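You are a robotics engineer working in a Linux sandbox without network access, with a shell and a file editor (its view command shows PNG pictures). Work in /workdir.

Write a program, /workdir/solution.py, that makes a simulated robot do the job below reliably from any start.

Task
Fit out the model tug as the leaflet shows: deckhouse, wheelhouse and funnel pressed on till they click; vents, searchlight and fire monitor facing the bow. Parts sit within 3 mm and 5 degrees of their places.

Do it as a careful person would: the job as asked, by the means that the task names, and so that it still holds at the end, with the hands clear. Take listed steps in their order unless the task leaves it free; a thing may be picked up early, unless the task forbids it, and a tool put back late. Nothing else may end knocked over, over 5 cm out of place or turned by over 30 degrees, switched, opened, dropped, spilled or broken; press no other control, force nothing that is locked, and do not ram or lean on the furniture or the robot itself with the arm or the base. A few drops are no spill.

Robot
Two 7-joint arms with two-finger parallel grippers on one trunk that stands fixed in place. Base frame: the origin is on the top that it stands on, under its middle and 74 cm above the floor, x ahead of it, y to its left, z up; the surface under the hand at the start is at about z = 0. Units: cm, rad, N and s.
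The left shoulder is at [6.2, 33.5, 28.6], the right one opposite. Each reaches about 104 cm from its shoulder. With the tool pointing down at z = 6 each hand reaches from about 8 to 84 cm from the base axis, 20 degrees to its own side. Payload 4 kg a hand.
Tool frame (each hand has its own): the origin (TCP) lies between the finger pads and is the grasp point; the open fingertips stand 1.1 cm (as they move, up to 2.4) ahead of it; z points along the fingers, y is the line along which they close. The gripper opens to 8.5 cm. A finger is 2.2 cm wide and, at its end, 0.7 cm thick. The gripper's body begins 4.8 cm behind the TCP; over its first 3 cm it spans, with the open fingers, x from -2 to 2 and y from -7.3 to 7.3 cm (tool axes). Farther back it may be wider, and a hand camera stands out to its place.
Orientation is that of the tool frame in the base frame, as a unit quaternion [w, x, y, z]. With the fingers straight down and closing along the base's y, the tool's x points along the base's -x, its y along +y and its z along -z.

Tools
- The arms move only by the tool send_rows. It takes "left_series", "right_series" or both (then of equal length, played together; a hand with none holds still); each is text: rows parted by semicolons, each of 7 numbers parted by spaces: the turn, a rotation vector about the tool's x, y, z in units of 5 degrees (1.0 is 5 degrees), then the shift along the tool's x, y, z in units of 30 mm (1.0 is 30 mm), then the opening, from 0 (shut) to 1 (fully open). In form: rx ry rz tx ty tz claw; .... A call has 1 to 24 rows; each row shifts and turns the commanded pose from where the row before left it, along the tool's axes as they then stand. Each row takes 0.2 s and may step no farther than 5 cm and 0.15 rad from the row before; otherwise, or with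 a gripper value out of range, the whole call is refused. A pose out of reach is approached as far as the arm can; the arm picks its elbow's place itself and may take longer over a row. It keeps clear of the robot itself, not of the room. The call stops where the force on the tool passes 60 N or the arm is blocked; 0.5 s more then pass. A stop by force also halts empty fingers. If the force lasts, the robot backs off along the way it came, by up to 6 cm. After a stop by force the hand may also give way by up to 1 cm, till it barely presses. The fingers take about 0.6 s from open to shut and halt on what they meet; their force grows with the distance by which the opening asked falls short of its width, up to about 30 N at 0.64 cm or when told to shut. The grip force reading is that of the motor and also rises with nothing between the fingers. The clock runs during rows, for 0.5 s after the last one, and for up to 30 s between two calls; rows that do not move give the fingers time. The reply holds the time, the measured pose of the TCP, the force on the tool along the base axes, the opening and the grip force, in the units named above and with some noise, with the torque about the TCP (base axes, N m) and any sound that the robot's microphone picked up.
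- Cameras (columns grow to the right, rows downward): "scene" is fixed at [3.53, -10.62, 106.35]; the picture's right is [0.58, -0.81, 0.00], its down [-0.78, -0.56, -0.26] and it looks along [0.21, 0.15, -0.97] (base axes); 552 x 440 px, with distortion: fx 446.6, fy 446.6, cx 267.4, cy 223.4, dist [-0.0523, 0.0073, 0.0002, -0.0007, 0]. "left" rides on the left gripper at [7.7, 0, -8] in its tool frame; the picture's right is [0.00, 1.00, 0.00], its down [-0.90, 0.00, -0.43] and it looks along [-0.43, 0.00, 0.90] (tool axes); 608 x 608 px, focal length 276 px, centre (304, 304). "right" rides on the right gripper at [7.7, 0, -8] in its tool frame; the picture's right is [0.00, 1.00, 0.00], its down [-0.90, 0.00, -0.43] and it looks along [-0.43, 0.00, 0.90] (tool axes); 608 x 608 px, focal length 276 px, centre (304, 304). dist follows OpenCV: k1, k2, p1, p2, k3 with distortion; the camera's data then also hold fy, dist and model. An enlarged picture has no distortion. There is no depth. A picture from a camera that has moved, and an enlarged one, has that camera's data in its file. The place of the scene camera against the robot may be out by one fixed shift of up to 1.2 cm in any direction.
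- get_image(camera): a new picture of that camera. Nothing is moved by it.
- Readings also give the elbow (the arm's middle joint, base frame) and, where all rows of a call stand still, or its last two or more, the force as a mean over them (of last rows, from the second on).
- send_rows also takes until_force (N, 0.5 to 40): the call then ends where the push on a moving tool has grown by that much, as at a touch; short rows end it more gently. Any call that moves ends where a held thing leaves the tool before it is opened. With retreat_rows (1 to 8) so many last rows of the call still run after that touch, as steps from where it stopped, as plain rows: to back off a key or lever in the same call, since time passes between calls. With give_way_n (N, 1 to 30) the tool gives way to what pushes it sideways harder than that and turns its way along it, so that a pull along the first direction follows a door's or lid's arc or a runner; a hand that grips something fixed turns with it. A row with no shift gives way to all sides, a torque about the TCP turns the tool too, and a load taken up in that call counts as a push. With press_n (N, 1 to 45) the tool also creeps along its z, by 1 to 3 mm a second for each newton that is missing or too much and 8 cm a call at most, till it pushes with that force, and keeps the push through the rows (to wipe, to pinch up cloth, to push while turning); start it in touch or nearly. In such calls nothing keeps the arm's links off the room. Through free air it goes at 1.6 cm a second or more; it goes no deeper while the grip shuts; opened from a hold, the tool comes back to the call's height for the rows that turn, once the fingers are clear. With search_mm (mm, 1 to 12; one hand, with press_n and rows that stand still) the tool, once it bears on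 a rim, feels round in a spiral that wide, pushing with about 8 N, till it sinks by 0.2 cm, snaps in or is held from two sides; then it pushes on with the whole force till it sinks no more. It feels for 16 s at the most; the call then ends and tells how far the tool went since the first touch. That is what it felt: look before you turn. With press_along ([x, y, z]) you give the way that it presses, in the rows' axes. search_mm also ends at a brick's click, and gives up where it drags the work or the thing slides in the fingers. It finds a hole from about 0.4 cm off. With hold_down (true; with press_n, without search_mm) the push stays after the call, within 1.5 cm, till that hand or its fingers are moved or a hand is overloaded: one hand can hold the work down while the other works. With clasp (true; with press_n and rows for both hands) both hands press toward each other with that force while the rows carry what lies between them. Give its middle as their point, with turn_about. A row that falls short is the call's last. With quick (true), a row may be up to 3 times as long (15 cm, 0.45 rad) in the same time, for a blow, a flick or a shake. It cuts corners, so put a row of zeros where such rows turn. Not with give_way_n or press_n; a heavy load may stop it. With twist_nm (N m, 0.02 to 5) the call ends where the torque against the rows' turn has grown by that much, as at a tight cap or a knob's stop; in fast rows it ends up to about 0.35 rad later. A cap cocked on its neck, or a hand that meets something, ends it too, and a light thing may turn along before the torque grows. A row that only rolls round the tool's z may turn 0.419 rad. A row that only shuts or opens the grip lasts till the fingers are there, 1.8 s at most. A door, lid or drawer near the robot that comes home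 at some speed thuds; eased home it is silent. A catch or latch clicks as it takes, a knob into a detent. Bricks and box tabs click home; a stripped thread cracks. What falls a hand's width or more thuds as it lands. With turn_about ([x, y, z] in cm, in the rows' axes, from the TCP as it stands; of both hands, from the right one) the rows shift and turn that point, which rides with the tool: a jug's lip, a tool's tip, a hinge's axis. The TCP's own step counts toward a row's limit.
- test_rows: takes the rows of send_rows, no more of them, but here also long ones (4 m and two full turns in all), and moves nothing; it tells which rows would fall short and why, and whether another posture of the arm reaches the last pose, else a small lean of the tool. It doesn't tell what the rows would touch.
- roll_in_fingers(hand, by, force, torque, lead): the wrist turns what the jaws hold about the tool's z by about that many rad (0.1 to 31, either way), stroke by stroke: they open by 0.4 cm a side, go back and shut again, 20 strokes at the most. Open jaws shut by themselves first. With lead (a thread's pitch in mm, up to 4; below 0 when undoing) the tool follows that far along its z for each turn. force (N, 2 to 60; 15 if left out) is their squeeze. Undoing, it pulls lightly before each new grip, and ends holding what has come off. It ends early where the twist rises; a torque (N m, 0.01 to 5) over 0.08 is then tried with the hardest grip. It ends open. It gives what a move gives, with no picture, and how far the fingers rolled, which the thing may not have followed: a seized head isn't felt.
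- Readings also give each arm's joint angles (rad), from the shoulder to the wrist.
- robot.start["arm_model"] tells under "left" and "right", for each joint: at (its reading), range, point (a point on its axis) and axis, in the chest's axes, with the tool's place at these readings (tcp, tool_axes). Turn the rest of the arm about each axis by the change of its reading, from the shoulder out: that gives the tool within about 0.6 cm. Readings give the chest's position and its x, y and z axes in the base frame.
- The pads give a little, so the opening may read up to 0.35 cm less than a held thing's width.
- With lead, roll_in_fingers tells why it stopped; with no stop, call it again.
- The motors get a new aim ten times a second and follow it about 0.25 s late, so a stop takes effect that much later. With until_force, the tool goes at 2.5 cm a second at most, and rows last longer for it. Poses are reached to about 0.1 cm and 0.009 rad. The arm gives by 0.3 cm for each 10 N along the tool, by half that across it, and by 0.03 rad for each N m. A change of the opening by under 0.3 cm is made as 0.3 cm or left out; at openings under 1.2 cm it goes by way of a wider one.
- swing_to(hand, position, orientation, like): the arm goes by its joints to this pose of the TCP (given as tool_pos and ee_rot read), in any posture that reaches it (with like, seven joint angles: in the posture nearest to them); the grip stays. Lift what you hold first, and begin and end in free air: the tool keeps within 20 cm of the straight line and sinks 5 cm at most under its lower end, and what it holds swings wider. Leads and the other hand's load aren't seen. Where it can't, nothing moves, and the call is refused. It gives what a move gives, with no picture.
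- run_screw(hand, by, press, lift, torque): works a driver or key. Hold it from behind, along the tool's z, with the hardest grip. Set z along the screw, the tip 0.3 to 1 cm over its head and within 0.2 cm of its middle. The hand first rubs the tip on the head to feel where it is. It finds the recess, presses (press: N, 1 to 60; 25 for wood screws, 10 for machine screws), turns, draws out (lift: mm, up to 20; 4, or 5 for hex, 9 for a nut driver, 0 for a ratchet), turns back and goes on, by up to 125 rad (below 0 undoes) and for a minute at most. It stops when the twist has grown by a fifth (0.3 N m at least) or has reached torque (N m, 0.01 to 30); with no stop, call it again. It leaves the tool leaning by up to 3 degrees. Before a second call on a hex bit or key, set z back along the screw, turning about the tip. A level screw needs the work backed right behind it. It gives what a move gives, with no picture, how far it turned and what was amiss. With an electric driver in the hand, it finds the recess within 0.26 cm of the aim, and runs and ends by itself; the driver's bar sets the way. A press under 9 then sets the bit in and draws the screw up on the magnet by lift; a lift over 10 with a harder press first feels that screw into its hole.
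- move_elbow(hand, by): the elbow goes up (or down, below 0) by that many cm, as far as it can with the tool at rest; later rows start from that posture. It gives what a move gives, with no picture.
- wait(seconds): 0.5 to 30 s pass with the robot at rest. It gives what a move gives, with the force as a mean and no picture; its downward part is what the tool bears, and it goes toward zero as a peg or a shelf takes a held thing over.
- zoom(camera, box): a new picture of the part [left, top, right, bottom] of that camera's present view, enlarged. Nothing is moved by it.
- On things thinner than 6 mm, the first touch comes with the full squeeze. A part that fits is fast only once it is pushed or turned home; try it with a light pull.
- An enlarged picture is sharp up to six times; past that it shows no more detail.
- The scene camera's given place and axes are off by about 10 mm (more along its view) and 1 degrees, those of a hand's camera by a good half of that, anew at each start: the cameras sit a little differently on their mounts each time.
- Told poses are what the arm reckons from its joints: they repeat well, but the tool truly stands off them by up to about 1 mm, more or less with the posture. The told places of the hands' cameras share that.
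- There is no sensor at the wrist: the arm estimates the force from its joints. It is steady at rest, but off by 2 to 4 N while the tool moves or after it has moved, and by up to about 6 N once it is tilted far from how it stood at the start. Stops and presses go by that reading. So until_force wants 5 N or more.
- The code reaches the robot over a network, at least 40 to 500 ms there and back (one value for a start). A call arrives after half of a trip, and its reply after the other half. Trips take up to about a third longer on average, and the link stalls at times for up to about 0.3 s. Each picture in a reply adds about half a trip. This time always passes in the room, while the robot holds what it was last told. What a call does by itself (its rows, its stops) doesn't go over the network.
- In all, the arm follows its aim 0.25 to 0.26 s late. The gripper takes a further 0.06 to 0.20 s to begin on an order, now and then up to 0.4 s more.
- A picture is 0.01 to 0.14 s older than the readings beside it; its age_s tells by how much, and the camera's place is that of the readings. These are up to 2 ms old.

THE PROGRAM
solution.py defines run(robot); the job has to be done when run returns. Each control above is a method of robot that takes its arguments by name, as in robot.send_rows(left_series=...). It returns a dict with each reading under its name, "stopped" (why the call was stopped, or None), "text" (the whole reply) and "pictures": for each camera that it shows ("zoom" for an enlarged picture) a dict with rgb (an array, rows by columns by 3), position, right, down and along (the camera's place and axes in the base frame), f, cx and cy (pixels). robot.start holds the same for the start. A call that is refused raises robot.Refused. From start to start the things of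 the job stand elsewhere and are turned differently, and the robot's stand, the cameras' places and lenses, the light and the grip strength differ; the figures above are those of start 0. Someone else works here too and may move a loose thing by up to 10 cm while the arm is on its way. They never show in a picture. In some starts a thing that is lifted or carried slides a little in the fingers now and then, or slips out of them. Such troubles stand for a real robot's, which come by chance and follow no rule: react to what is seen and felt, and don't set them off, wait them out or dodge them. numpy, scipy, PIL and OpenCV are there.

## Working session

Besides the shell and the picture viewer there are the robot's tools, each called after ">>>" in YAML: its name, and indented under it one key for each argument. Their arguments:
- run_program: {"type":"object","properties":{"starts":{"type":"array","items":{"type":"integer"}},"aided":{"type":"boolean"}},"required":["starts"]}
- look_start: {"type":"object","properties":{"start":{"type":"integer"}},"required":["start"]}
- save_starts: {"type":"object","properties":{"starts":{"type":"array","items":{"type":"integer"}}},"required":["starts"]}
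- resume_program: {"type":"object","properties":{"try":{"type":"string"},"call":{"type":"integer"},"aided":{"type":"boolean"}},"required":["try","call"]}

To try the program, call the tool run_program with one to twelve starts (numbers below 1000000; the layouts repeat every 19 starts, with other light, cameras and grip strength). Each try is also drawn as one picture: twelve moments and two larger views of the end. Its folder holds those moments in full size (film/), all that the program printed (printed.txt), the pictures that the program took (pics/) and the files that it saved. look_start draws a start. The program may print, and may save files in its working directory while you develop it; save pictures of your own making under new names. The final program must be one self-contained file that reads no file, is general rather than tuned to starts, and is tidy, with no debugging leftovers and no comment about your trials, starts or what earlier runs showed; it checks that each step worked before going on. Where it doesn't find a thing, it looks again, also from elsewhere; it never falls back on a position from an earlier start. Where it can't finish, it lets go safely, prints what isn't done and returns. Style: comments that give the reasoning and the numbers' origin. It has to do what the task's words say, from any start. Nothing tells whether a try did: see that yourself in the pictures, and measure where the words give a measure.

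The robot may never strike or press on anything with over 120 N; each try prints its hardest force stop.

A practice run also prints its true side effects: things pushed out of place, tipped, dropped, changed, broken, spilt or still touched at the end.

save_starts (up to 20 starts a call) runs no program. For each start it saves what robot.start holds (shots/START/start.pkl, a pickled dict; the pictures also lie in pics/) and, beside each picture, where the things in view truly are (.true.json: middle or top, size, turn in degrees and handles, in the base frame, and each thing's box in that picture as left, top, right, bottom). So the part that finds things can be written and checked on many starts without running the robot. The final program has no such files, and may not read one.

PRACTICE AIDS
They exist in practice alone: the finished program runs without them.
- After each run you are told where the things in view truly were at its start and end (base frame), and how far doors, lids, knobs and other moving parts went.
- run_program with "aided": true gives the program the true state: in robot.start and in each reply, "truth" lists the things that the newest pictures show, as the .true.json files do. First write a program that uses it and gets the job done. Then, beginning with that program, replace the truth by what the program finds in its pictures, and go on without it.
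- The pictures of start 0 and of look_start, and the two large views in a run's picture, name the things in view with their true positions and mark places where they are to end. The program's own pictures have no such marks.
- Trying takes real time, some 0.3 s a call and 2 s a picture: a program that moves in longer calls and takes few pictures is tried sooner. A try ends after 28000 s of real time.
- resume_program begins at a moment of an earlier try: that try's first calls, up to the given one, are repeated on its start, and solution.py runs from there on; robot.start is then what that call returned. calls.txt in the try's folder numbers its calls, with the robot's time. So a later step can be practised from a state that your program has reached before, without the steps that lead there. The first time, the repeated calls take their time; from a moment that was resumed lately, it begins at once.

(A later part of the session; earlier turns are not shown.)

```bash
cd /workdir && ls runs | tail -20; ls runs/020*256* runs/020* | head -40; cat dev/x_debug.py; df -h /workdir | tail -1; free -m
```

```text
017_start212
017_start213
017_start214
017_start215
017_start216
017_start219
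018_start227
018_start232
018_start236
018_start237
018_start239
018_start241
018_start243
019_start227
020_start228
020_start233
020_start246
020_start255
020_start256
020_start260
runs/020_start228:
calls.txt
film
film.png
log.txt
printed.txt
rec.pkl
solution.py
v000.jpg
v001.jpg
v002.jpg
v003.jpg
v004.jpg
v005.jpg
v006.jpg
v007.jpg
v008.jpg
v009.jpg
v010.jpg
v011.jpg
v012.jpg
v013.jpg
v014.jpg
v015.jpg
v016.jpg
v017.jpg
v018.jpg
v019.jpg
v020.jpg
v021.jpg
v022.jpg
v023.jpg
v024.jpg
v025.jpg
v026.jpg
v027.jpg
v028.jpg
v029.jpg
v030.jpg
v031.jpg
# ---- development hooks
import pickle,time,sys,traceback,re,builtins
np.set_printoptions(suppress=True,linewidth=220,precision=2)
LOG=open('log.txt','w'); REC=[]; T0=time.time(); SC=[]; NV=[0]; TRUTH={}; NOW=[0]; CUR=[None]; ELB=[0]
def log(*a): builtins.print(*a,file=LOG,flush=True)
def print(*a): log('!!',*a); builtins.print(*a)
def six(T): return f"{T[:3,3]} {(turn_between(np.eye(4),T)/DEG).round(1)}"
def wrap(owner,name):
    def deco(f):
        old=getattr(owner,name) if owner else globals()[name]
        new=lambda *a,**k:f(old,*a,**k)
        setattr(owner,name,new) if owner else globals().__setitem__(name,new)
    return deco
def caller(n=3):
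    while sys._getframe(n).f_code.co_name.startswith('<'): n+=1
    return sys._getframe(n).f_code.co_name
TN={'hull':'tug hull','deckhouse':'white deckhouse','wheelhouse':'brown wheel','port vent':'vent','starboard vent':'vent'}
def true_of(name,c):
    L=[t for k,v in TRUTH.items() if TN.get(name,name) in k for t in v]
    return min(L,key=lambda t:norm(c-t['centre'])) if L else None
def vs(name,shape,p):
    c=apply(p,shape.centre); t=true_of(name,c); s=f"c={c} t{angle(p[:3,2],Z)/DEG:.0f} y{np.arctan2(p[1,0],p[0,0])/DEG:.0f}"
    return s+(f" TRUE d={(t['centre']-c).round(1)} t{t['tilt']} y{t['yaw']:.0f}" if t else '')
def ev(r): return f"{r[0]:.0f}:{r[1]*100:.0f}/{r[2]*100:.0f}/{r[3]*100:.0f}"
@wrap(Scout,'__init__')
def _(old,s,r): SC.append(s); old(s,r)
@wrap(View,'__init__')
def _(old,v,picture,w):
    old(v,picture,w); v.n=NV[0]; NV[0]+=1; rgb=picture['rgb']; s=255/max(255,np.percentile(rgb[::3,::3],99.95))
    cv2.imwrite(f'v{v.n:03d}.jpg',cv2.convertScaleAbs(rgb,alpha=float(s))[...,::-1],[cv2.IMWRITE_JPEG_QUALITY,95,cv2.IMWRITE_JPEG_SAMPLING_FACTOR,cv2.IMWRITE_JPEG_SAMPLING_FACTOR_444])
@wrap(Arm,'look')
def _(old,a,*x,**k):
    v=old(a,*x,**k); b=SC[0].bench
    v.rec=dict(kind='view',truth=dict(TRUTH),n=v.n,f=v.f,centre=v.centre,told=v.told,camera=v.camera,w=a.width,side=a.side,by=caller(),pose=a.pose,things={t.name:t.pose for t in b.things()},fitted=[p.name for p in b.fitted()],call=CALLS[0])
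    REC.append(v.rec); return v
def note(by,name,views,pose,r):
    for v in views: v.rec['camera']=v.camera
    REC.append(dict(kind='fit',by=by,name=name,views=[v.n for v in views],pose=pose,ev=tuple(r)))
@wrap(Arm,'go')
def _(old,a,poses,*x,**k):
    r=old(a,poses,*x,**k); R=a.reply; c=caller()
    extra=' '.join(l for l in R['text'].split('\n') if not l.startswith(('left_','right_','time_s','chest','truth','head pan')) and 'joints allow' not in l)
    extra=re.sub(r'stopped in row (\d+) \(\w+ hand\): the force on the tool (has )?gr\w+ by',r'stop\1',extra)
    if k.keys()-{'rest'} and (c!='take' or R['stopped']) or extra or c=='grip':
        log(f"   go {c} #{CALLS[0]} t={R['time_s']:.0f} {' '.join(f'{q}={v}' for q,v in k.items() if q not in ('press_along','rest'))} p={a.pose[:3,3]} F={np.round(R[a.side+'_ft_force'])} w={a.width}",extra[:260])
    return r
@wrap(Arm,'trim')
def _(old,a,p,tol):
    n=CALLS[0]; old(a,p,tol)
    if CALLS[0]-n>2 or a.distance(p)>tol: log(f'   trim {CALLS[0]-n} calls, left {(a.pose-p)[:3,3]} {norm(turn_between(a.pose,p)):.4f}')
@wrap(Arm,'swing')
def _(old,a,p): log('  SWING',a.side,a.reply[a.side+'_joint angles'],a.posture(p)); return old(a,p)
def name_of(shape): return ([t.name for t in [SC[0].bench.hull]+SC[0].bench.parts if t.shape is shape]+[None])[0]
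PEND=[]
@wrap(None,'support')
def _(old,shape,views,pose):
    r=old(shape,views,pose); n=name_of(shape); c=caller()
    if c=='best_fit': c='attempt'
    if c in('check_neighbours','see_ship','attempt'):
        n=n or 'board'
        if r.shown>.2 or c=='attempt': PEND.append(f"{n[:4]*(c!='attempt')}{r[1]*100:.0f}"+(f"/{r[2]*100:.0f}" if c=='check_neighbours' else ''))
    elif n and c not in('likeliest','find_upright'):
        log(f'  {c} {n} v{[v.n for v in views]} {ev(r)}',vs(n,shape,pose)); note(c,n,views,pose,r)
        if c=='inspect':
            p=[p for p in SC[0].bench.parts if p.name==n][0]; log('  SEATED',n,apply(pose,shape.centre)-p.centre,(turn_between(p.pose,pose)/DEG).round(1))
    return r
def pend(): s=' '.join(PEND[:9]); PEND.clear(); return s
@wrap(None,'likeliest')
def _(old,shape,views,poses):
    if PEND: log('  others',pend())
    p,r=old(shape,views,poses); n=name_of(shape)
    if p is None: log('  nothing for',n); return p,r
    log(f'  found {n} v{[v.n for v in views]} {ev(r)} low {apply(p,shape.corners)[:,2].min():.2f}',vs(n,shape,p)); note('find_part',n,views,p,r)
    return p,r
def planned(old,b,arm,p,*x):
    t=time.time(); m=old(b,arm,p,*x)
    log(f"PLAN {old.__name__[5:]} {p.name} {arm.side} {time.time()-t:.0f}s at {time.time()-T0:.0f}s #{CALLS[0]}",m and f"final={m.final} w={m.grip.width:.2f} y={m.grip.tool[:3,1]} tip={apply(m.grip.tool,fingertip(m.grip.width)*Z)} lean {lean(p.pose@m.grip.tool)/DEG:.0f}->{lean(m.target@m.grip.tool)/DEG:.0f} spare {m.spare} take={(p.pose@m.grip.tool)[:3,3]} leave={(m.target@m.grip.tool)[:3,3]}")
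    return m
wrap(None,'plan')(planned); wrap(None,'plan_aside')(planned)
@wrap(Transfer,'check_grip')
def _(old,j,view):
    g=j.grip; c=j.part.shape.centre
    try: old(j,view)
    finally:
        log(f'  grip v{view.n}',pend(),apply(inv(j.grip.tool),c)-apply(inv(g.tool),c),(turn_between(inv(g.tool),inv(j.grip.tool))/DEG).round(1),f'w={j.arm.width}',vs(j.part.name,j.part.shape,j.part.pose).split('] ',1)[1]); note('check_grip',j.part.name,[view],j.part.pose,(0,0,0,0))
@wrap(Transfer,'thread')
def _(old,j,target):
    r=old(j,target); log('  thread',r,(j.arm.pose-target@j.grip.tool)[:3,3]); return r
@wrap(Transfer,'carry_out')
def _(old,j):
    CUR[0]=j
    try: old(j)
    finally: CUR[0]=None
@wrap(Scout,'see_ship')
def _(old,j,views,spot):
    b=j.bench.hull.pose; r=old(j,views,spot); a=j.bench.hull.pose
    log('  ship',r,pend(),(apply(a@inv(b),spot)-spot)[:2],(turn_between(b,a)/DEG).round(2)[2]); note('see_ship','hull',views,a,(0,0,0,0)); return r
CALLS=[0]
class Proxy:
    def __init__(s,r): s._r=r
    def __getattr__(s,n):
        v=getattr(s._r,n)
        if n in('start','Refused'): return v
        def f(**k):
            CALLS[0]+=1; r=v(**k); new={}
            if 'right_elbow' in r: ELB[0]=min(ELB[0],r['right_elbow'][1])
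            if n=='send_rows' and 'right_series' in k and r['right_elbow'][1]<-47: log('   WIDE',CALLS[0],r['right_elbow'],r['right_tool_pos'],r['right_joint angles'])
            if n=='move_elbow': log('   elbow',k['hand'],r[k['hand']+'_elbow'],r['stopped'] or '')
            for t in [t for t in r.get('truth') or [] if 'tilt' in t and 'yaw' in t]: new.setdefault(t['name'],[]).append(t)
            for name,L in new.items():
                j=CUR[0]; mine=j and j.arm.opening==0 and TN.get(j.part.name,j.part.name) in name
                for t in L:
                    O=TRUTH.get(name,[])
                    if len(O)>=len(L) and not mine:
                        o=min(O,key=lambda o:norm(np.subtract(o['centre'],t['centre'])))
                        if norm(np.subtract(o['centre'],t['centre']))>.25 or abs(o['tilt']-t['tilt'])>2 or abs(wrapped((o['yaw']-t['yaw'])*DEG))>2.5*DEG:
                            log(f"  ** MOVED #{CALLS[0]} {name} {o['centre']} y{o['yaw']:.0f} t{o['tilt']} -> {t['centre']} y{t['yaw']:.0f} t{t['tilt']}")
                if 'vent' in name and len(L)==1 and len(TRUTH.get(name,[]))==2: L=L+[max(TRUTH[name],key=lambda o:norm(np.subtract(o['centre'],L[0]['centre'])))]
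                TRUTH[name]=L
            return r
        return f
def verdict(robot):
    for cam in('scene','left','right'): robot.get_image(camera=cam)
    h=true_of('hull',np.zeros(3)); H=shift((*h['centre'][:2],0))@turn(Z*h['yaw']*DEG); out=[]
    for p in SC[0].bench.parts:
        c=apply(H@p.seats[0],p.shape.centre); t=true_of(p.name,c); n=len(p.seats)
        d=(t['centre']-c)@H[:3,:3]; y=wrapped(n*(t['yaw']-h['yaw'])*DEG)/DEG/n*(n<3)
        log('FINAL',p.name,d,round(y),t['tilt'])
        if norm(d)>.3 or abs(y)>2.5 or t['tilt']>2: out.append(f"{p.name} {d.round(1)} y{y:.0f} t{t['tilt']}")
    print('off:',out)
@wrap(None,'run')
def _(old,robot):
    P=Proxy(robot)
    try:
        old(P)
        if TRUTH: verdict(P)
    except Exception: log(traceback.format_exc()); print(traceback.format_exc()[-500:])
    pickle.dump(REC,open('rec.pkl','wb')); print(f"{time.time()-T0:.0f}s real, cpu {time.process_time():.0f}, {__import__('resource').getrusage(0).ru_maxrss//1024} MB, elbow {ELB[0]:.0f}")
/dev/vda        252G  3.8G   78G   5% /
               total        used        free      shared  buff/cache   available
Mem:            3984         363        3501          13         363        3620
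Swap:              0           0           0
```

>>> run_program:
  starts: [266,267,268,269,270,271,272]
  aided: true

```text
start 266: the program ran to its end; ended at 1164 s after 1079 calls; force stops 0; side effects: none; picture: runs/021_start266/film.png
truly, at the start (base frame, cm): tug hull on its plinth middle [22.8, 0.5, 3.8], turned 6.0 degrees; wheelhouse roof middle [36.4, -39.3, 1.8], turned 180.0 degrees; red fire monitor middle [37.8, -20.0, 2.2], turned 83.0 degrees; yellow mast middle [31.9, -19.3, 5.0], turned 76.0 degrees; cowl vent middle [28.5, 36.7, 2.5], turned -46.0 degrees; cowl vent middle [18.9, 31.2, 2.5], turned -27.0 degrees; blue towing winch middle [33.2, 12.4, 1.2], turned -101.0 degrees; orange lifeboat middle [39.6, 15.7, 1.5], turned 13.0 degrees; flagstaff middle [23.6, 21.1, 3.6], turned -90.0 degrees; white deckhouse middle [37.7, 27.9, 2.5], turned 77.0 degrees; brown wheelhouse middle [26.3, -36.3, 2.4], turned -136.0 degrees; yellow funnel middle [22.1, 25.6, 3.2], turned -102.0 degrees; tug leaflet middle [57.4, -6.0, 13.3], turned -92.0 degrees; deckhouse board middle [29.8, 27.0, 0.8], turned -90.0 degrees; wheelhouse board middle [29.8, -30.0, 0.8], turned -90.0 degrees; orange t-shirt middle [53.0, 52.3, 3.9], its own corners (two of the hem, then the upper outer ends) [[55.4, 46.2, 0.5], [50.7, 51.3, 0.5], [54.0, 63.1, 0.5], [56.8, 54.7, 0.5]], the middle of its top edge [55.2, 53.9, 8.0], 17% lying open
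truly, at the end (base frame, cm): tug hull on its plinth middle [22.8, 0.5, 3.8], turned 6.0 degrees; wheelhouse roof middle [27.3, 1.0, 11.9], turned 5.0 degrees; brass searchlight middle [27.7, -0.2, 13.2], turned 6.0 degrees; red fire monitor middle [28.0, 2.2, 13.3], turned 3.0 degrees; yellow mast middle [24.2, 0.6, 13.6], turned -174.0 degrees; cowl vent middle [18.6, -1.3, 10.2], turned 4.0 degrees; cowl vent middle [18.4, 1.5, 10.2], turned 6.0 degrees; green anchor windlass middle [32.9, 1.5, 7.2], turned -174.0 degrees; blue towing winch middle [15.1, -0.2, 7.6], turned 6.0 degrees; orange lifeboat middle [11.7, -0.6, 7.3], turned 6.0 degrees; flagstaff middle [8.4, -1.0, 8.9], turned 6.0 degrees; white deckhouse middle [23.3, 0.6, 7.8], turned 6.0 degrees; brown wheelhouse middle [27.2, 1.0, 10.1], turned 6.0 degrees; yellow funnel middle [21.3, 0.4, 10.9], turned -69.0 degrees; blue t-shirt middle [30.9, 55.1, 3.9], its own corners (two of the hem, then the upper outer ends) [[22.8, 55.6, 0.6], [30.4, 57.4, 0.5], [32.5, 45.3, 0.5], [24.8, 62.4, 0.7]], the middle of its top edge [40.1, 49.9, 0.6], 17% lying open; wheelhouse board middle [29.8, -30.0, 0.8], turned -90.0 degrees
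The windlass has slid in the fingers.
Setback: the windlass slipped out of the fingers.
The winch has slid in the fingers.
Setback: the winch does not lie as it did.
The starboard vent has slid in the fingers.
The funnel has slid in the fingers.
The wheelhouse has slid in the fingers.
The fire monitor has slid in the fingers.
The tug is fitted out.
off: ['fire monitor [ 0.2 -0.1  0. ] y-3 t0']
2024s real, cpu 164, 296 MB, elbow -42

start 267: the program ran to its end; ended at 1404 s after 1110 calls; force stops 0; side effects: none; picture: runs/021_start267/film.png
truly, at the start (base frame, cm): tug hull on its plinth middle [28.8, -1.7, 3.8], turned -78.0 degrees; wheelhouse roof middle [30.1, -38.0, 1.8], turned -144.0 degrees; brass searchlight middle [23.0, -27.1, 1.2], turned -131.0 degrees; red fire monitor middle [38.0, -29.7, 2.2], turned -24.0 degrees; yellow mast middle [23.2, -22.2, 5.0], turned 72.0 degrees; cowl vent middle [46.6, 34.0, 2.5], turned -144.0 degrees; cowl vent middle [23.0, 29.5, 1.6], turned -38.0 degrees; green anchor windlass middle [44.8, -31.5, 1.9], turned -127.0 degrees; blue towing winch middle [33.6, 18.3, 2.3], turned -36.0 degrees; orange lifeboat middle [29.6, 27.8, 2.0], turned -91.0 degrees; flagstaff middle [29.4, 21.9, 3.6], turned -91.0 degrees; white deckhouse middle [42.9, 24.5, 2.5], turned 72.0 degrees; brown wheelhouse middle [32.7, -26.3, 2.4], turned -40.0 degrees; yellow funnel middle [21.9, 20.6, 1.3], turned -95.0 degrees; tug leaflet middle [59.5, -9.4, 13.3], turned -85.0 degrees; wheelhouse board middle [35.4, -29.5, 0.8], turned -90.0 degrees
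truly, at the end (base frame, cm): tug hull on its plinth middle [28.8, -1.7, 3.8], turned -78.0 degrees; wheelhouse roof middle [29.7, -6.1, 11.9], turned -78.0 degrees; brass searchlight middle [28.6, -6.6, 13.2], turned -78.0 degrees; red fire monitor middle [31.0, -6.6, 13.3], turned -77.0 degrees; yellow mast middle [29.1, -3.0, 13.6], turned 101.0 degrees; cowl vent middle [29.3, 2.9, 10.2], turned -78.0 degrees; cowl vent middle [26.6, 2.3, 10.2], turned -79.0 degrees; green anchor windlass middle [30.9, -11.7, 7.2], turned -78.0 degrees; blue towing winch middle [27.2, 5.9, 7.6], turned -78.0 degrees; orange lifeboat middle [26.5, 9.3, 7.3], turned -78.0 degrees; flagstaff middle [25.9, 12.5, 8.9], turned -77.0 degrees; white deckhouse middle [28.9, -2.2, 7.8], turned -79.0 degrees; brown wheelhouse middle [29.7, -6.0, 10.1], turned -79.0 degrees; yellow funnel middle [28.5, -0.2, 10.9], turned 157.0 degrees; blue t-shirt middle [35.9, 55.1, 3.9], its own corners (two of the hem, then the upper outer ends) [[27.8, 55.6, 0.6], [35.4, 57.4, 0.5], [37.5, 45.3, 0.5], [29.8, 62.4, 0.7]], the middle of its top edge [45.1, 49.9, 0.6], 17% lying open; wheelhouse board middle [35.4, -29.5, 0.8], turned -90.0 degrees
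The deckhouse has slid in the fingers.
Setback: the port vent slipped out of the fingers.
Setback: the roof slipped out of the fingers.
The fire monitor has slid in the fingers.
The fire monitor does not sit right.
The tug is fitted out.
off: []
2149s real, cpu 157, 444 MB, elbow -36

start 268: the program ran to its end; ended at 1397 s after 1072 calls; force stops 0; side effects: none; picture: runs/021_start268/film.png
truly, at the start (base frame, cm): tug hull on its plinth middle [30.7, -0.8, 3.8], turned 60.0 degrees; wheelhouse roof middle [39.3, -40.6, 1.6], turned -178.0 degrees; brass searchlight middle [33.7, -36.4, 2.1], turned 8.0 degrees; red fire monitor middle [31.6, -32.8, 2.2], turned 42.0 degrees; yellow mast middle [34.0, -21.5, 5.9], turned -32.0 degrees; cowl vent middle [24.0, 36.9, 2.5], turned 71.0 degrees; cowl vent middle [23.1, 15.3, 0.6], turned 160.0 degrees; green anchor windlass middle [22.9, -30.1, 1.6], turned -108.0 degrees; blue towing winch middle [28.0, 33.7, 2.3], turned -89.0 degrees; orange lifeboat middle [28.1, 27.5, 2.0], turned -89.0 degrees; flagstaff middle [28.1, 21.6, 3.6], turned -89.0 degrees; white deckhouse middle [46.4, 30.1, 2.3], turned 59.0 degrees; brown wheelhouse middle [41.1, -22.4, 2.4], turned -54.0 degrees; yellow funnel middle [34.7, 23.7, 3.2], turned 9.0 degrees; deckhouse board middle [34.3, 27.6, 0.8], turned -89.0 degrees; tug leaflet middle [61.4, -4.8, 13.3], turned -85.0 degrees
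truly, at the end (base frame, cm): tug hull on its plinth middle [30.7, -0.8, 3.8], turned 60.0 degrees; wheelhouse roof middle [33.0, 3.1, 11.9], turned 58.0 degrees; brass searchlight middle [34.2, 2.7, 13.2], turned 60.0 degrees; red fire monitor middle [32.4, 4.4, 13.3], turned 58.0 degrees; yellow mast middle [31.5, 0.4, 13.6], turned -120.0 degrees; cowl vent middle [29.8, -5.3, 10.2], turned 61.0 degrees; cowl vent middle [27.4, -3.9, 10.2], turned 60.0 degrees; green anchor windlass middle [35.9, 8.0, 7.2], turned -120.0 degrees; blue towing winch middle [26.9, -7.5, 7.6], turned -120.0 degrees; orange lifeboat middle [25.2, -10.5, 7.3], turned -120.0 degrees; flagstaff middle [23.5, -13.3, 8.9], turned 60.0 degrees; white deckhouse middle [31.0, -0.4, 7.8], turned 60.0 degrees; brown wheelhouse middle [32.9, 3.0, 10.1], turned 60.0 degrees; yellow funnel middle [30.0, -2.1, 10.9], turned -94.0 degrees; blue t-shirt middle [35.9, 55.1, 3.9], its own corners (two of the hem, then the upper outer ends) [[27.8, 55.6, 0.6], [35.4, 57.4, 0.5], [37.5, 45.3, 0.5], [29.8, 62.4, 0.7]], the middle of its top edge [45.1, 49.8, 0.6], 17% lying open; wheelhouse board middle [34.8, -30.0, 0.8], turned -90.0 degrees
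The deckhouse has slid in the fingers.
The tug is fitted out.
off: []
2110s real, cpu 153, 301 MB, elbow -38

start 269: the program ran to its end; ended at 1162 s after 1026 calls; force stops 0; side effects: none; picture: runs/021_start269/film.png
truly, at the start (base frame, cm): tug hull on its plinth middle [31.3, 4.2, 3.8], turned -170.0 degrees; wheelhouse roof middle [23.5, -13.5, 1.8], turned -156.0 degrees; brass searchlight middle [31.5, -17.0, 2.1], turned -178.0 degrees; red fire monitor middle [32.2, -29.4, 2.2], turned 38.0 degrees; yellow mast middle [36.9, -9.2, 5.0], turned -73.0 degrees; cowl vent middle [22.1, 37.3, 0.6], turned 27.0 degrees; cowl vent middle [32.4, 31.9, 2.5], turned 118.0 degrees; green anchor windlass middle [38.5, -30.6, 1.7], turned 47.0 degrees; blue towing winch middle [27.5, 33.1, 2.3], turned 150.0 degrees; orange lifeboat middle [33.5, 36.0, 2.0], turned 88.0 degrees; flagstaff middle [28.9, 28.3, 3.6], turned -84.0 degrees; white deckhouse middle [41.5, 35.5, 2.5], turned -84.0 degrees; brown wheelhouse middle [36.3, -16.6, 2.4], turned -153.0 degrees; yellow funnel middle [45.3, 26.4, 3.2], turned -178.0 degrees; wheelhouse board middle [34.8, -20.0, 0.8], turned -90.0 degrees; deckhouse board middle [34.5, 34.8, 0.8], turned -84.0 degrees
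truly, at the end (base frame, cm): tug hull on its plinth middle [31.3, 4.2, 3.8], turned -170.0 degrees; wheelhouse roof middle [26.9, 3.4, 11.9], turned -171.0 degrees; brass searchlight middle [26.4, 4.6, 13.2], turned -170.0 degrees; red fire monitor middle [26.2, 2.2, 13.3], turned -171.0 degrees; yellow mast middle [29.9, 4.0, 13.6], turned 10.0 degrees; cowl vent middle [35.8, 3.6, 10.2], turned -170.0 degrees; cowl vent middle [35.3, 6.3, 10.2], turned -171.0 degrees; green anchor windlass middle [21.3, 2.5, 7.2], turned -171.0 degrees; blue towing winch middle [38.9, 5.6, 7.6], turned -170.0 degrees; orange lifeboat middle [42.4, 6.1, 7.3], turned 10.0 degrees; flagstaff middle [45.5, 6.7, 8.9], turned -170.0 degrees; white deckhouse middle [30.8, 4.1, 7.8], turned -170.0 degrees; brown wheelhouse middle [27.0, 3.5, 10.1], turned -170.0 degrees; yellow funnel middle [32.8, 4.5, 10.9], turned -165.0 degrees; deckhouse board middle [34.5, 34.8, 0.8], turned -84.0 degrees; wheelhouse board middle [34.8, -20.0, 0.8], turned -90.0 degrees
The port vent has slid in the fingers.
The roof has slid in the fingers.
The mast does not sit right.
The tug is fitted out.
off: []
1946s real, cpu 138, 379 MB, elbow -41

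start 270: the program ran to its end; ended at 1264 s after 1149 calls; force stops 0; side effects: none; picture: runs/021_start270/film.png
truly, at the start (base frame, cm): tug hull on its plinth middle [29.0, 3.7, 3.8], turned -119.0 degrees; wheelhouse roof middle [35.0, -22.7, 1.8], turned -92.0 degrees; brass searchlight middle [19.6, -23.9, 2.1], turned 11.0 degrees; red fire monitor middle [27.9, -30.5, 2.2], turned -141.0 degrees; yellow mast middle [38.2, -17.4, 5.9], turned -95.0 degrees; cowl vent middle [32.1, 22.4, 2.5], turned 9.0 degrees; cowl vent middle [17.9, 38.6, 1.6], turned 176.0 degrees; green anchor windlass middle [25.6, -24.3, 1.9], turned -101.0 degrees; blue towing winch middle [21.8, 38.6, 2.3], turned -166.0 degrees; orange lifeboat middle [28.8, 34.5, 2.0], turned -173.0 degrees; flagstaff middle [23.6, 26.1, 3.6], turned -90.0 degrees; white deckhouse middle [39.6, 37.2, 2.5], turned -123.0 degrees; brown wheelhouse middle [26.4, -35.6, 2.4], turned -101.0 degrees; yellow funnel middle [15.6, 26.9, 1.3], turned 74.0 degrees; tug leaflet middle [55.5, -1.0, 13.3], turned -92.0 degrees; deckhouse board middle [29.8, 32.0, 0.8], turned -90.0 degrees
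truly, at the end (base frame, cm): tug hull on its plinth middle [29.0, 3.8, 3.8], turned -119.0 degrees; wheelhouse roof middle [26.8, -0.2, 11.9], turned -119.0 degrees; brass searchlight middle [25.6, 0.1, 13.2], turned -119.0 degrees; red fire monitor middle [27.4, -1.5, 13.3], turned -118.0 degrees; yellow mast middle [28.3, 2.5, 13.6], turned -119.0 degrees; cowl vent middle [32.3, 6.9, 10.2], turned -119.0 degrees; cowl vent middle [29.8, 8.2, 10.2], turned -119.0 degrees; green anchor windlass middle [24.1, -5.2, 7.2], turned -119.0 degrees; blue towing winch middle [32.7, 10.6, 7.6], turned -119.0 degrees; orange lifeboat middle [34.3, 13.6, 7.3], turned -119.0 degrees; flagstaff middle [35.9, 16.4, 8.9], turned -119.0 degrees; white deckhouse middle [28.7, 3.3, 7.8], turned -119.0 degrees; brown wheelhouse middle [26.9, -0.1, 10.1], turned -119.0 degrees; yellow funnel middle [29.7, 5.1, 10.9], turned 173.0 degrees; deckhouse board middle [29.8, 32.0, 0.8], turned -90.0 degrees; wheelhouse board middle [30.3, -26.4, 0.8], turned -90.0 degrees
Setback: the windlass does not lie as it did.
The flagstaff has slid in the fingers.
The searchlight has slid in the fingers.
The mast does not sit right.
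The tug is fitted out.
off: []
2018s real, cpu 160, 304 MB, elbow -39

start 271: the program ran to its end; ended at 1385 s after 1239 calls; force stops 0; side effects: none; picture: runs/021_start271/film.png
truly, at the start (base frame, cm): tug hull on its plinth middle [29.9, 1.2, 3.8], turned -9.0 degrees; wheelhouse roof middle [46.2, -40.0, 1.6], turned 94.0 degrees; brass searchlight middle [45.0, -29.8, 2.1], turned 58.0 degrees; red fire monitor middle [30.7, -33.9, 2.2], turned -20.0 degrees; yellow mast middle [38.4, -46.9, 0.5], turned -41.0 degrees; cowl vent middle [21.6, 17.7, 0.6], turned -175.0 degrees; cowl vent middle [40.7, 36.5, 2.5], turned -44.0 degrees; green anchor windlass middle [27.4, -26.1, 1.9], turned 13.0 degrees; blue towing winch middle [30.1, 34.7, 2.3], turned 73.0 degrees; orange lifeboat middle [36.1, 25.0, 2.0], turned 12.0 degrees; flagstaff middle [28.6, 21.1, 3.6], turned -90.0 degrees; white deckhouse middle [41.8, 17.2, 2.5], turned -91.0 degrees; brown wheelhouse middle [43.3, -24.5, 2.4], turned -19.0 degrees; yellow funnel middle [48.8, 35.9, 1.3], turned -80.0 degrees; tug leaflet middle [59.7, 7.6, 13.3], turned -95.0 degrees; deckhouse board middle [34.8, 27.0, 0.8], turned -90.0 degrees
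truly, at the end (base frame, cm): tug hull on its plinth middle [29.9, 1.2, 3.8], turned -9.0 degrees; wheelhouse roof middle [34.4, 0.5, 11.9], turned -9.0 degrees; brass searchlight middle [34.5, -0.8, 13.2], turned -10.0 degrees; red fire monitor middle [35.4, 1.5, 13.3], turned -9.0 degrees; yellow mast middle [31.3, 1.0, 13.6], turned -9.0 degrees; cowl vent middle [25.4, 0.5, 10.2], turned -9.0 degrees; cowl vent middle [25.9, 3.3, 10.2], turned -9.0 degrees; green anchor windlass middle [39.9, -0.5, 7.2], turned -10.0 degrees; blue towing winch middle [22.2, 2.4, 7.6], turned 171.0 degrees; orange lifeboat middle [18.8, 3.0, 7.3], turned -9.0 degrees; flagstaff middle [15.6, 3.5, 8.9], turned -9.0 degrees; white deckhouse middle [30.4, 1.1, 7.8], turned -9.0 degrees; brown wheelhouse middle [34.2, 0.5, 10.1], turned -10.0 degrees; yellow funnel middle [28.4, 1.4, 10.9], turned 98.0 degrees; blue t-shirt middle [35.9, 55.1, 3.9], its own corners (two of the hem, then the upper outer ends) [[27.8, 55.6, 0.6], [35.4, 57.4, 0.5], [37.5, 45.3, 0.5], [29.8, 62.4, 0.7]], the middle of its top edge [45.1, 49.9, 0.6], 17% lying open; wheelhouse board middle [34.5, -29.8, 0.8], turned -91.0 degrees
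The wheelhouse has slid in the fingers.
The mast has slid in the fingers.
Setback: the right arm finds no way with the mast.
The mast does not sit right.
The tug is fitted out.
off: []
2325s real, cpu 164, 346 MB, elbow -38

start 272: the program ran to its end; ended at 1091 s after 962 calls; force stops 0; side effects: none; picture: runs/021_start272/film.png
truly, at the start (base frame, cm): tug hull on its plinth middle [24.9, 1.1, 3.8], turned 27.0 degrees; wheelhouse roof middle [43.0, -40.7, 1.6], turned 162.0 degrees; brass searchlight middle [38.7, -32.8, 2.1], turned -73.0 degrees; red fire monitor middle [42.8, -29.3, 2.2], turned 90.0 degrees; yellow mast middle [29.7, -38.5, 5.9], turned 157.0 degrees; cowl vent middle [36.0, 23.9, 2.5], turned 25.0 degrees; cowl vent middle [29.4, 17.0, 2.5], turned 102.0 degrees; green anchor windlass middle [34.3, -40.8, 1.6], turned -19.0 degrees; blue towing winch middle [24.4, 29.9, 2.3], turned 167.0 degrees; orange lifeboat middle [25.8, 22.9, 2.0], turned 0.0 degrees; flagstaff middle [29.3, 20.8, 3.6], turned -86.0 degrees; white deckhouse middle [42.0, 27.6, 2.5], turned -86.0 degrees; brown wheelhouse middle [27.2, -25.4, 2.4], turned -88.0 degrees; yellow funnel middle [25.4, 35.6, 3.2], turned -83.0 degrees; tug leaflet middle [61.3, 0.8, 13.3], turned -90.0 degrees; wheelhouse board middle [34.8, -30.0, 0.8], turned -90.0 degrees
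truly, at the end (base frame, cm): tug hull on its plinth middle [24.9, 1.1, 3.8], turned 27.0 degrees; wheelhouse roof middle [28.9, 3.1, 11.9], turned 27.0 degrees; brass searchlight middle [29.8, 2.2, 13.2], turned 27.0 degrees; red fire monitor middle [29.1, 4.6, 13.3], turned 29.0 degrees; yellow mast middle [26.1, 1.7, 13.6], turned -153.0 degrees; cowl vent middle [20.4, 0.3, 10.2], turned 27.0 degrees; cowl vent middle [21.7, -2.2, 10.2], turned 27.0 degrees; green anchor windlass middle [34.0, 5.8, 7.2], turned 27.0 degrees; blue towing winch middle [18.0, -2.5, 7.6], turned 27.0 degrees; orange lifeboat middle [15.0, -4.0, 7.3], turned 27.0 degrees; flagstaff middle [12.1, -5.5, 8.9], turned 27.0 degrees; white deckhouse middle [25.4, 1.3, 7.8], turned 27.0 degrees; brown wheelhouse middle [28.8, 3.1, 10.1], turned 27.0 degrees; yellow funnel middle [23.6, 0.4, 10.9], turned -7.0 degrees; blue t-shirt middle [35.9, 55.1, 3.9], its own corners (two of the hem, then the upper outer ends) [[27.8, 55.6, 0.6], [35.4, 57.4, 0.5], [37.5, 45.3, 0.5], [29.8, 62.4, 0.7]], the middle of its top edge [45.1, 49.9, 0.6], 17% lying open; wheelhouse board middle [34.8, -30.0, 0.8], turned -90.0 degrees
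The fire monitor does not sit right.
The tug is fitted out.
off: []
1824s real, cpu 142, 416 MB, elbow -42
```

```bash
cd /workdir && rm -rf runs/021*/pics; for s in 269 270 271; do echo == $s; dev/lg 021_start$s 200 | awk '/PLAN.* mast/{f=1} f' | grep -v "others\|FINAL" | head -70; done
```

```text
== 269
PLAN mast right 2s at 1722s #904 final=True w=0.72 y=[1. 0 0.] tip=[0 0 5.] lean 0->0 spare 1.5 take=[36.85 -9.14 7.39] leave=[29.78 4.01 16.01]
 take mast v[152] 10:87/83/100 c=[36.85 -9.15 5.01] t0 y-73 TRUE d=[0.1 -0.1 0] t0 y-73
 trim 4 calls, left [0.01 0.07 0.03] 0.0079
 go grip #917 t=1031 p=[36.86 -9.09 7.41] F=[0 -2. 1.] w=0.53 
 grip v153 76 76 [-0.02 -0.01 0.] [0 0 0.] w=0.53 t0 y-73 TRUE d=[0.1 -0.1 0] t0 y-73
 grip v154 64 72 [0 0.01 0] [0 0 0.] w=0.53 t0 y10 TRUE d=[0 0 0.] t0 y6
 ship True 70 58 51 54 41 0 58 77 68 [0.07 0] 0.0
 grip v155 66 72 [0 0 0] [0 0 0.] w=0.53 t0 y9 TRUE d=[0 0 0.] t0 y5
 ship True 66 65 56 62 0 0 78 76 70 [0 -0.01] 0.0
 go thread #929 t=1050 until_force=6 p=[29.85 4.01 16.04] F=[-1. -2. 1.] w=0.53 row 11 touch
 go press_down #930 t=1051 press_n=10 p=[29.86 4.03 16.03] F=[-2. -4. 10.] w=0.53 
 thread True [0.02 -0.01 0.01]
 go grip #931 t=1053 p=[29.85 4.02 16.03] F=[-1. -2. 0] w=1.28 
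 ship True 48 77 17 0 0 0 50 87 58 [-0.08 0.03] -0.0
 inspect mast v[156, 157] 12:82/88/94 c=[29.81 4.03 13.67] t0 y5 TRUE d=[0.1 0 -0.1] t0 y5
 SEATED mast [0.04 0.01 0.05] [0 0 -4.2]
!! The mast does not sit right.
 found mast v[158, 160] 12:80/89/93 low 8.63 c=[29.82 4. 13.64] t0 y-175 TRUE d=[0.1 0 0] t0 y5
PLAN mast left 1s at 1834s #958 final=True w=0.72 y=[1. 0 0.] tip=[0 0 5.] lean 0->0 spare 1.5 take=[29.82 4. 15.99] leave=[29.78 4.02 16.01]
 take mast v[162] 9:84/82/100 c=[29.92 4. 13.61] t0 y-175 TRUE d=[0 0 0] t0 y5
 go grip #969 t=1101 p=[29.91 3.96 16.] F=[0 -1. 1.] w=0.53 
 go grip #971 t=1103 p=[29.91 3.97 16.] F=[1. 0 0.] w=1.28 
 ship True 36 53 26 48 0 0 49 37 51 [0.16 -0.03] -0.0
 inspect mast v[163, 164] 10:80/87/93 c=[29.97 3.98 13.68] t0 y-170 TRUE d=[-0.1 0 -0.1] t0 y10
 SEATED mast [0.03 -0.01 0.06] [0 0 -0.1]
 ship True 67 0 0 73 91 82 0 0 0 [0.01 0.05] 0.0
 inspect flagstaff v[165, 166] 7:85/89/100 c=[45.61 6.7 9.01] t0 y-170 TRUE d=[-0.1 0 -0.1] t0 y-170
 SEATED flagstaff [0 -0.01 0.05] [0.1 -0.3 -0.1]
 ship True 68 86 0 79 0 0 83 77 65 [-0.01 -0.01] 0.0
 inspect port vent v[167, 168] 6:86/98/100 c=[35.86 3.6 10.26] t0 y-171 TRUE d=[-0.1 0 -0.1] t0 y-170
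 SEATED port vent [0.02 -0.02 0.04] [0.1 -0.2 -0.5]
 ship True 55 83 0 81 0 0 86 83 66 [0 -0.01] 0.0
 inspect starboard vent v[169, 170] 5:83/94/100 c=[35.38 6.36 10.24] t0 y-171 TRUE d=[-0.1 -0.1 0] t0 y-171
 SEATED starboard vent [0.01 -0.01 0.02] [0.3 -0.1 -0.8]
 ship True 17 67 43 0 0 0 0 0 31 [-0.05 -0.03] -0.0
 inspect fire monitor v[171, 172] 5:86/86/100 c=[26.25 2.16 13.32] t0 y-171 TRUE d=[0 0 0] t0 y-171
 SEATED fire monitor [-0.03 0 0.04] [0.3 0.2 -1.]
 ship True 23 72 37 0 0 0 0 0 0 [0 -0.02] -0.0
 inspect searchlight v[173, 174] 4:79/80/93 c=[26.43 4.57 13.3] t1 y-170 TRUE d=[0 0 -0.1] t0 y-170
 SEATED searchlight [0.03 -0.03 0.06] [0.1 0.7 0.]
!! The tug is fitted out.
!! off: []
== 270
PLAN mast right 2s at 1807s #1024 final=True w=0.72 y=[-1. 0 0.] tip=[0 0 5.] lean 0->0 spare 1.5 take=[38.24 -17.46 8.29] leave=[28.25 2.38 16.01]
 take mast v[175] 11:87/88/100 c=[38.23 -17.45 5.91] t0 y85 TRUE d=[0 0.1 0] t0 y-95
 go grip #1035 t=1129 p=[38.22 -17.49 8.26] F=[-1. 2. 0.] w=0.53 
 grip v176 67 68 [-0.01 -0.01 0] [0 0 0] w=0.53 t0 y85 TRUE d=[0.1 0 0.] t0 y-95
 grip v177 75 76 [0 0 0] [0 0 0.] w=0.53 t0 y61 TRUE d=[0.1 0 0.] t0 y-119
 ship True 47 61 49 63 48 0 74 64 69 [0.01 0.11] -0.0
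 grip v178 70 71 [0 0 0] [0 0 0.] w=0.53 t0 y61 TRUE d=[0.1 0.1 0.] t0 y-119
 ship True 54 47 41 74 0 0 78 71 72 [-0.01 0.] -0.0
 trim 4 calls, left [-0.03 0.01 -0.06] 0.0058
 go thread #1049 t=1148 until_force=6 p=[28.27 2.56 15.98] F=[-1. 0 5.] w=0.53 
 go press_down #1050 t=1150 press_n=10 p=[28.27 2.55 15.98] F=[-2. 0 8.] w=0.53 
 thread True [0.02 0.06 0.01]
 go grip #1051 t=1152 p=[28.27 2.54 15.98] F=[0 1. 0.] w=1.27 
 ship True 27 62 33 0 0 0 0 0 37 [-0.03 -0.08] 0.0
 inspect mast v[179, 180] 15:86/90/100 c=[28.31 2.51 13.68] t0 y57 TRUE d=[0 0 -0.1] t0 y-123
 SEATED mast [0.08 0.1 0.06] [-0.1 0 -4.1]
!! The mast does not sit right.
 found mast v[181, 183] 15:85/89/100 low 8.66 c=[28.3 2.5 13.67] t0 y57 TRUE d=[0 0 -0.1] t0 y-123
PLAN mast left 1s at 1908s #1079 final=True w=0.72 y=[-1. 0 0.] tip=[0 0 5.] lean 0->0 spare 1.5 take=[28.29 2.49 15.99] leave=[28.23 2.41 16.01]
 take mast v[185] 9:88/80/100 c=[28.17 2.56 13.61] t0 y57 TRUE d=[0.1 -0.1 0] t0 y-123
 go grip #1090 t=1201 p=[28.2 2.53 16.01] F=[-2. -2. 1.] w=0.53 
 go grip #1092 t=1204 p=[28.21 2.53 16.01] F=[-1. -1. 0] w=1.27 
 ship True 83 67 46 47 34 25 71 25 55 [-0.07 0.12] 0.0
 inspect mast v[186, 187] 11:82/90/93 c=[28.18 2.53 13.69] t0 y61 TRUE d=[0.1 0 -0.1] t0 y-119
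 SEATED mast [0.03 -0.01 0.06] [-0.1 0 -0.4]
 ship True 58 0 0 91 64 70 0 0 0 [0.03 -0.08] 0.0
 inspect flagstaff v[188, 189] 6:86/87/100 c=[35.82 16.44 9.12] t0 y-119 TRUE d=[0.1 0 -0.2] t0 y-119
 SEATED flagstaff [0.03 0.05 0.16] [-0.1 -0.2 0]
 ship True 59 66 0 56 44 0 77 62 59 [-0.01 0.05] 0.0
 inspect port vent v[190, 191] 7:94/96/100 c=[32.18 6.88 10.33] t1 y-120 TRUE d=[0.1 0 -0.1] t0 y-119
 SEATED port vent [0.03 0.01 0.12] [0.1 0.6 -1.1]
 ship True 50 61 0 63 48 0 82 77 65 [0.01 0.02] 0.0
 inspect starboard vent v[192, 193] 4:81/90/79 c=[29.7 8.22 10.3] t1 y-120 TRUE d=[0.1 0 -0.1] t0 y-119
 SEATED starboard vent [0.01 -0.01 0.09] [-0.3 1.4 -1.]
 ship True 79 71 76 0 0 0 0 0 31 [-0.06 -0.02] 0.0
 inspect fire monitor v[194, 195] 5:88/85/100 c=[27.3 -1.53 13.36] t0 y-118 TRUE d=[0.1 0 -0.1] t0 y-118
 SEATED fire monitor [-0.01 -0.05 0.09] [-0.3 0.3 0.6]
 ship True 65 57 0 0 0 0 0 39 26 [0 -0.01] -0.0
 inspect searchlight v[196, 197] 6:91/80/100 c=[25.47 0.12 13.32] t1 y-119 TRUE d=[0.1 0 -0.1] t0 y-119
 SEATED searchlight [0.02 -0.01 0.07] [-0.6 0.4 -0.7]
!! The tug is fitted out.
!! off: []
== 271
PLAN aside mast right 3s at 1893s #992 final=False w=1.28 y=[0 -1. 0.] tip=[0.4 0 0.32] lean 5->5 spare 1.5 take=[39.11 -42.31 2.77] leave=[36.04 -26.54 3.65]
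PLAN mast right 3s at 1893s #992 final=False w=1.28 y=[0 -1. 0.] tip=[0.4 0 0.32] lean 5->5 spare 1.5 take=[39.11 -42.31 2.77] leave=[36.04 -26.54 3.65]
 take mast v[166] 22:88/89/100 c=[38.37 -46.92 0.49] t94 y136 TRUE d=[0 0 0.] t93 y-41
 go grip #1004 t=1123 p=[39.05 -42.27 2.76] F=[1. 1. 2.] w=1.31 
 grip v167 84 86 [0 -0.04 0] [0 0 0.] w=1.31 t93 y139 TRUE d=[0 0 0.1] t93 y-29
 grip v168 83 86 [0 0 0] [0 0 0.] w=1.31 t93 y-91 TRUE d=[0.1 0 0.] t93 y101
 go lay #1012 t=1135 until_force=5 p=[36.06 -26.62 3.64] F=[1. 2. 2.] w=1.31 row 14 touch
 ** MOVED #1013 yellow mast [40.0, -24.0, 1.4] y103 t93 -> [40.1, -24.1, 1.4] y-20 t93
 go grip #1013 t=1136 p=[36.06 -26.62 3.64] F=[1. 2. 1.] w=2.92 
 found mast v[169, 171] 21:85/90/100 low 0.95 c=[40.11 -24.12 1.42] t93 y-22 TRUE d=[0 0 0] t93 y-20
PLAN mast right 3s at 1954s #1033 final=False w=1.28 y=[0.08 1. 0.] tip=[0.39 -0.03 1.08] lean 40->53 spare 1.5 take=[38.19 -25.51 3.81] leave=[40.2 -21.7 3.4]
 take mast v[173] 17:89/81/100 c=[40.13 -24.12 1.38] t93 y-22 TRUE d=[0 0 0.] t93 y-20
 go grip #1045 t=1163 p=[38.25 -25.54 3.78] F=[0 2. 2.] w=1.28 
 grip v174 73 78 [-0.05 -0.08 0.04] [0 0 0] w=1.28 t93 y-21 TRUE d=[0.1 0 0.1] t94 y-16
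 grip v175 77 74 [0 0 0] [0 0 0] w=1.28 t0 y90 TRUE d=[0 0 0.] t1 y90
 go lay #1055 t=1177 until_force=5 p=[40.07 -21.77 3.41] F=[2. 1. 4.] w=1.28 row 12 touch
 go grip #1056 t=1179 p=[40.07 -21.77 3.41] F=[2. 2. 4.] w=2.84 
 found mast v[176, 178] 12:83/91/100 low 0.93 c=[39.87 -23.97 5.94] t0 y90 TRUE d=[0 0 0] t0 y90
PLAN mast right 2s at 2024s #1076 final=True w=0.72 y=[-1. 0 0.] tip=[0 0 5.] lean 0->0 spare 1.5 take=[39.87 -23.97 8.29] leave=[31.42 0.96 16.01]
 take mast v[180] 10:85/89/100 c=[39.84 -23.94 5.91] t0 y90 TRUE d=[0.1 -0.1 0] t0 y90
 go grip #1084 t=1203 p=[39.86 -23.94 8.31] F=[1. 0 2.] w=0.52 
!! The mast has slid in the fingers.
 grip v181 25 24 24 8 32 33 22 34 36 [0.23 -0.01 3.17] [0 -0.6 0.9] w=0.4 t0 y90 TRUE d=[-0.2 0 -0.4] t0 y90
 go lay #1091 t=1214 until_force=5 p=[39.66 -23.96 11.9] F=[0 0 1.] w=0.4 row 20 touch
 go grip #1092 t=1216 p=[39.66 -23.96 11.89] F=[0 0 1.] w=2.29 
!! Setback: the right arm finds no way with the mast.
 found mast v[182, 184] 13:84/91/100 low 0.94 c=[39.78 -24.01 5.95] t0 y91 TRUE d=[0 0 -0.1] t0 y90
PLAN mast right 2s at 2082s #1111 final=True w=0.72 y=[1. 0 0.] tip=[0 -0.13 5.01] lean 8->8 spare 1.5 take=[39.58 -24.02 8.28] leave=[31.46 1.17 15.99]
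 take mast v[186] 9:84/86/100 c=[39.79 -23.99 5.91] t0 y91 TRUE d=[0 0 0] t0 y90
 go grip #1126 t=1248 p=[39.58 -23.97 8.32] F=[0 1. 2.] w=0.52 
 grip v187 68 67 [0 0.01 0] [0 0 0.] w=0.52 t0 y91 TRUE d=[0 0 0.] t0 y90
 grip v188 62 68 [0.02 0 0] [0 0 0] w=0.52 t0 y-10 TRUE d=[-0.1 0 0] t0 y-15
 ship True 32 48 34 37 20 0 33 33 26 [-0.11 -0.04] 1.1
 grip v189 62 69 [0 0 0.] [0 0 0] w=0.52 t0 y-10 TRUE d=[0 0.1 0] t0 y-14
 ship True 67 52 47 70 0 0 79 67 64 [-0.02 0.01] -0.0
 go thread #1138 t=1267 until_force=6 p=[31.31 1.13 16.02] F=[-1. -1. 2.] w=0.52 row 11 touch
 go press_down #1139 t=1269 press_n=10 p=[31.31 1.14 16.02] F=[-2. -2. 10.] w=0.52 
 thread True [0 0.02 -0.01]
 go grip #1140 t=1270 p=[31.31 1.13 16.01] F=[-1. -1. 2.] w=1.28 
 ship True 85 77 60 52 79 76 77 41 57 [0 -0.02] 0.0
 inspect mast v[190, 191] 13:88/90/93 c=[31.29 0.95 13.66] t0 y-13 TRUE d=[0 0 -0.1] t0 y-13
 SEATED mast [0 0.04 0.03] [0 -0.1 -3.9]
!! The mast does not sit right.
 found mast v[192, 194] 12:85/90/93 low 8.65 c=[31.29 0.94 13.66] t0 y-13 TRUE d=[0 0.1 -0.1] t0 y-13
PLAN mast left 1s at 2200s #1167 final=True w=0.72 y=[-1. 0 0.] tip=[0 0 5.] lean 0->0 spare 1.5 take=[31.29 0.94 15.99] leave=[31.29 0.92 16.01]
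 take mast v[196] 9:85/84/100 c=[31.26 0.98 13.61] t0 y-13 TRUE d=[0 0 0] t0 y-13
 trim 3 calls, left [-0.04 0.03 0.03] 0.0029
 go grip #1180 t=1320 p=[31.22 1.01 16.03] F=[1. -2. 0] w=0.52 
 go grip #1182 t=1323 p=[31.23 1.01 16.02] F=[1. -2. 1.] w=1.28 
 ship True 68 75 0 61 82 80 69 59 54 [-0.04 0.02] -0.0
 inspect mast v[197, 198] 12:85/89/93 c=[31.27 0.94 13.68] t0 y-9 TRUE d=[0 0.1 -0.1] t0 y-9
 SEATED mast [0.01 0 0.05] [0 0 -0.2]
 ship True 60 0 0 73 69 81 0 0 0 [0.05 0] -0.0
 inspect flagstaff v[199, 200] 7:91/85/100 c=[15.64 3.46 9.06] t0 y-9 TRUE d=[0 0 -0.2] t0 y-9
 SEATED flagstaff [0 -0.02 0.09] [-0.1 0 0.1]
 ship True 64 96 0 72 84 0 79 76 54 [-0.06 -0.02] 0.0
 inspect port vent v[201, 202] 5:85/88/90 c=[25.84 3.22 10.28] t0 y-9 TRUE d=[0.1 0.1 -0.1] t0 y-9
 SEATED port vent [0.04 0 0.06] [0.3 -0.2 0.1]
 ship True 96 88 0 83 82 0 80 88 61 [0.02 0.] -0.0
 inspect starboard vent v[203, 204] 6:88/97/99 c=[25.37 0.45 10.26] t0 y-9 TRUE d=[0 0.1 -0.1] t0 y-9
 SEATED starboard vent [-0.01 -0.01 0.04] [0.1 -0.1 -0.2]
 ship True 46 72 0 0 0 0 27 0 23 [0.1 -0.02] -0.0
 inspect fire monitor v[205, 206] 5:90/81/100 c=[35.43 1.45 13.34] t0 y-8 TRUE d=[0 0.1 0] t0 y-9
 SEATED fire monitor [0.04 -0.01 0.06] [0.1 -0.3 0.8]
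 ship True 51 72 39 0 0 0 0 43 21 [0.01 0.03] 0.0
 inspect searchlight v[207, 208] 6:87/85/100 c=[34.51 -0.79 13.32] t1 y-10 TRUE d=[0 0 -0.1] t0 y-10
 SEATED searchlight [0.02 0 0.07] [-0.1 -0.9 -1.1]
!! The tug is fitted out.
!! off: []
```

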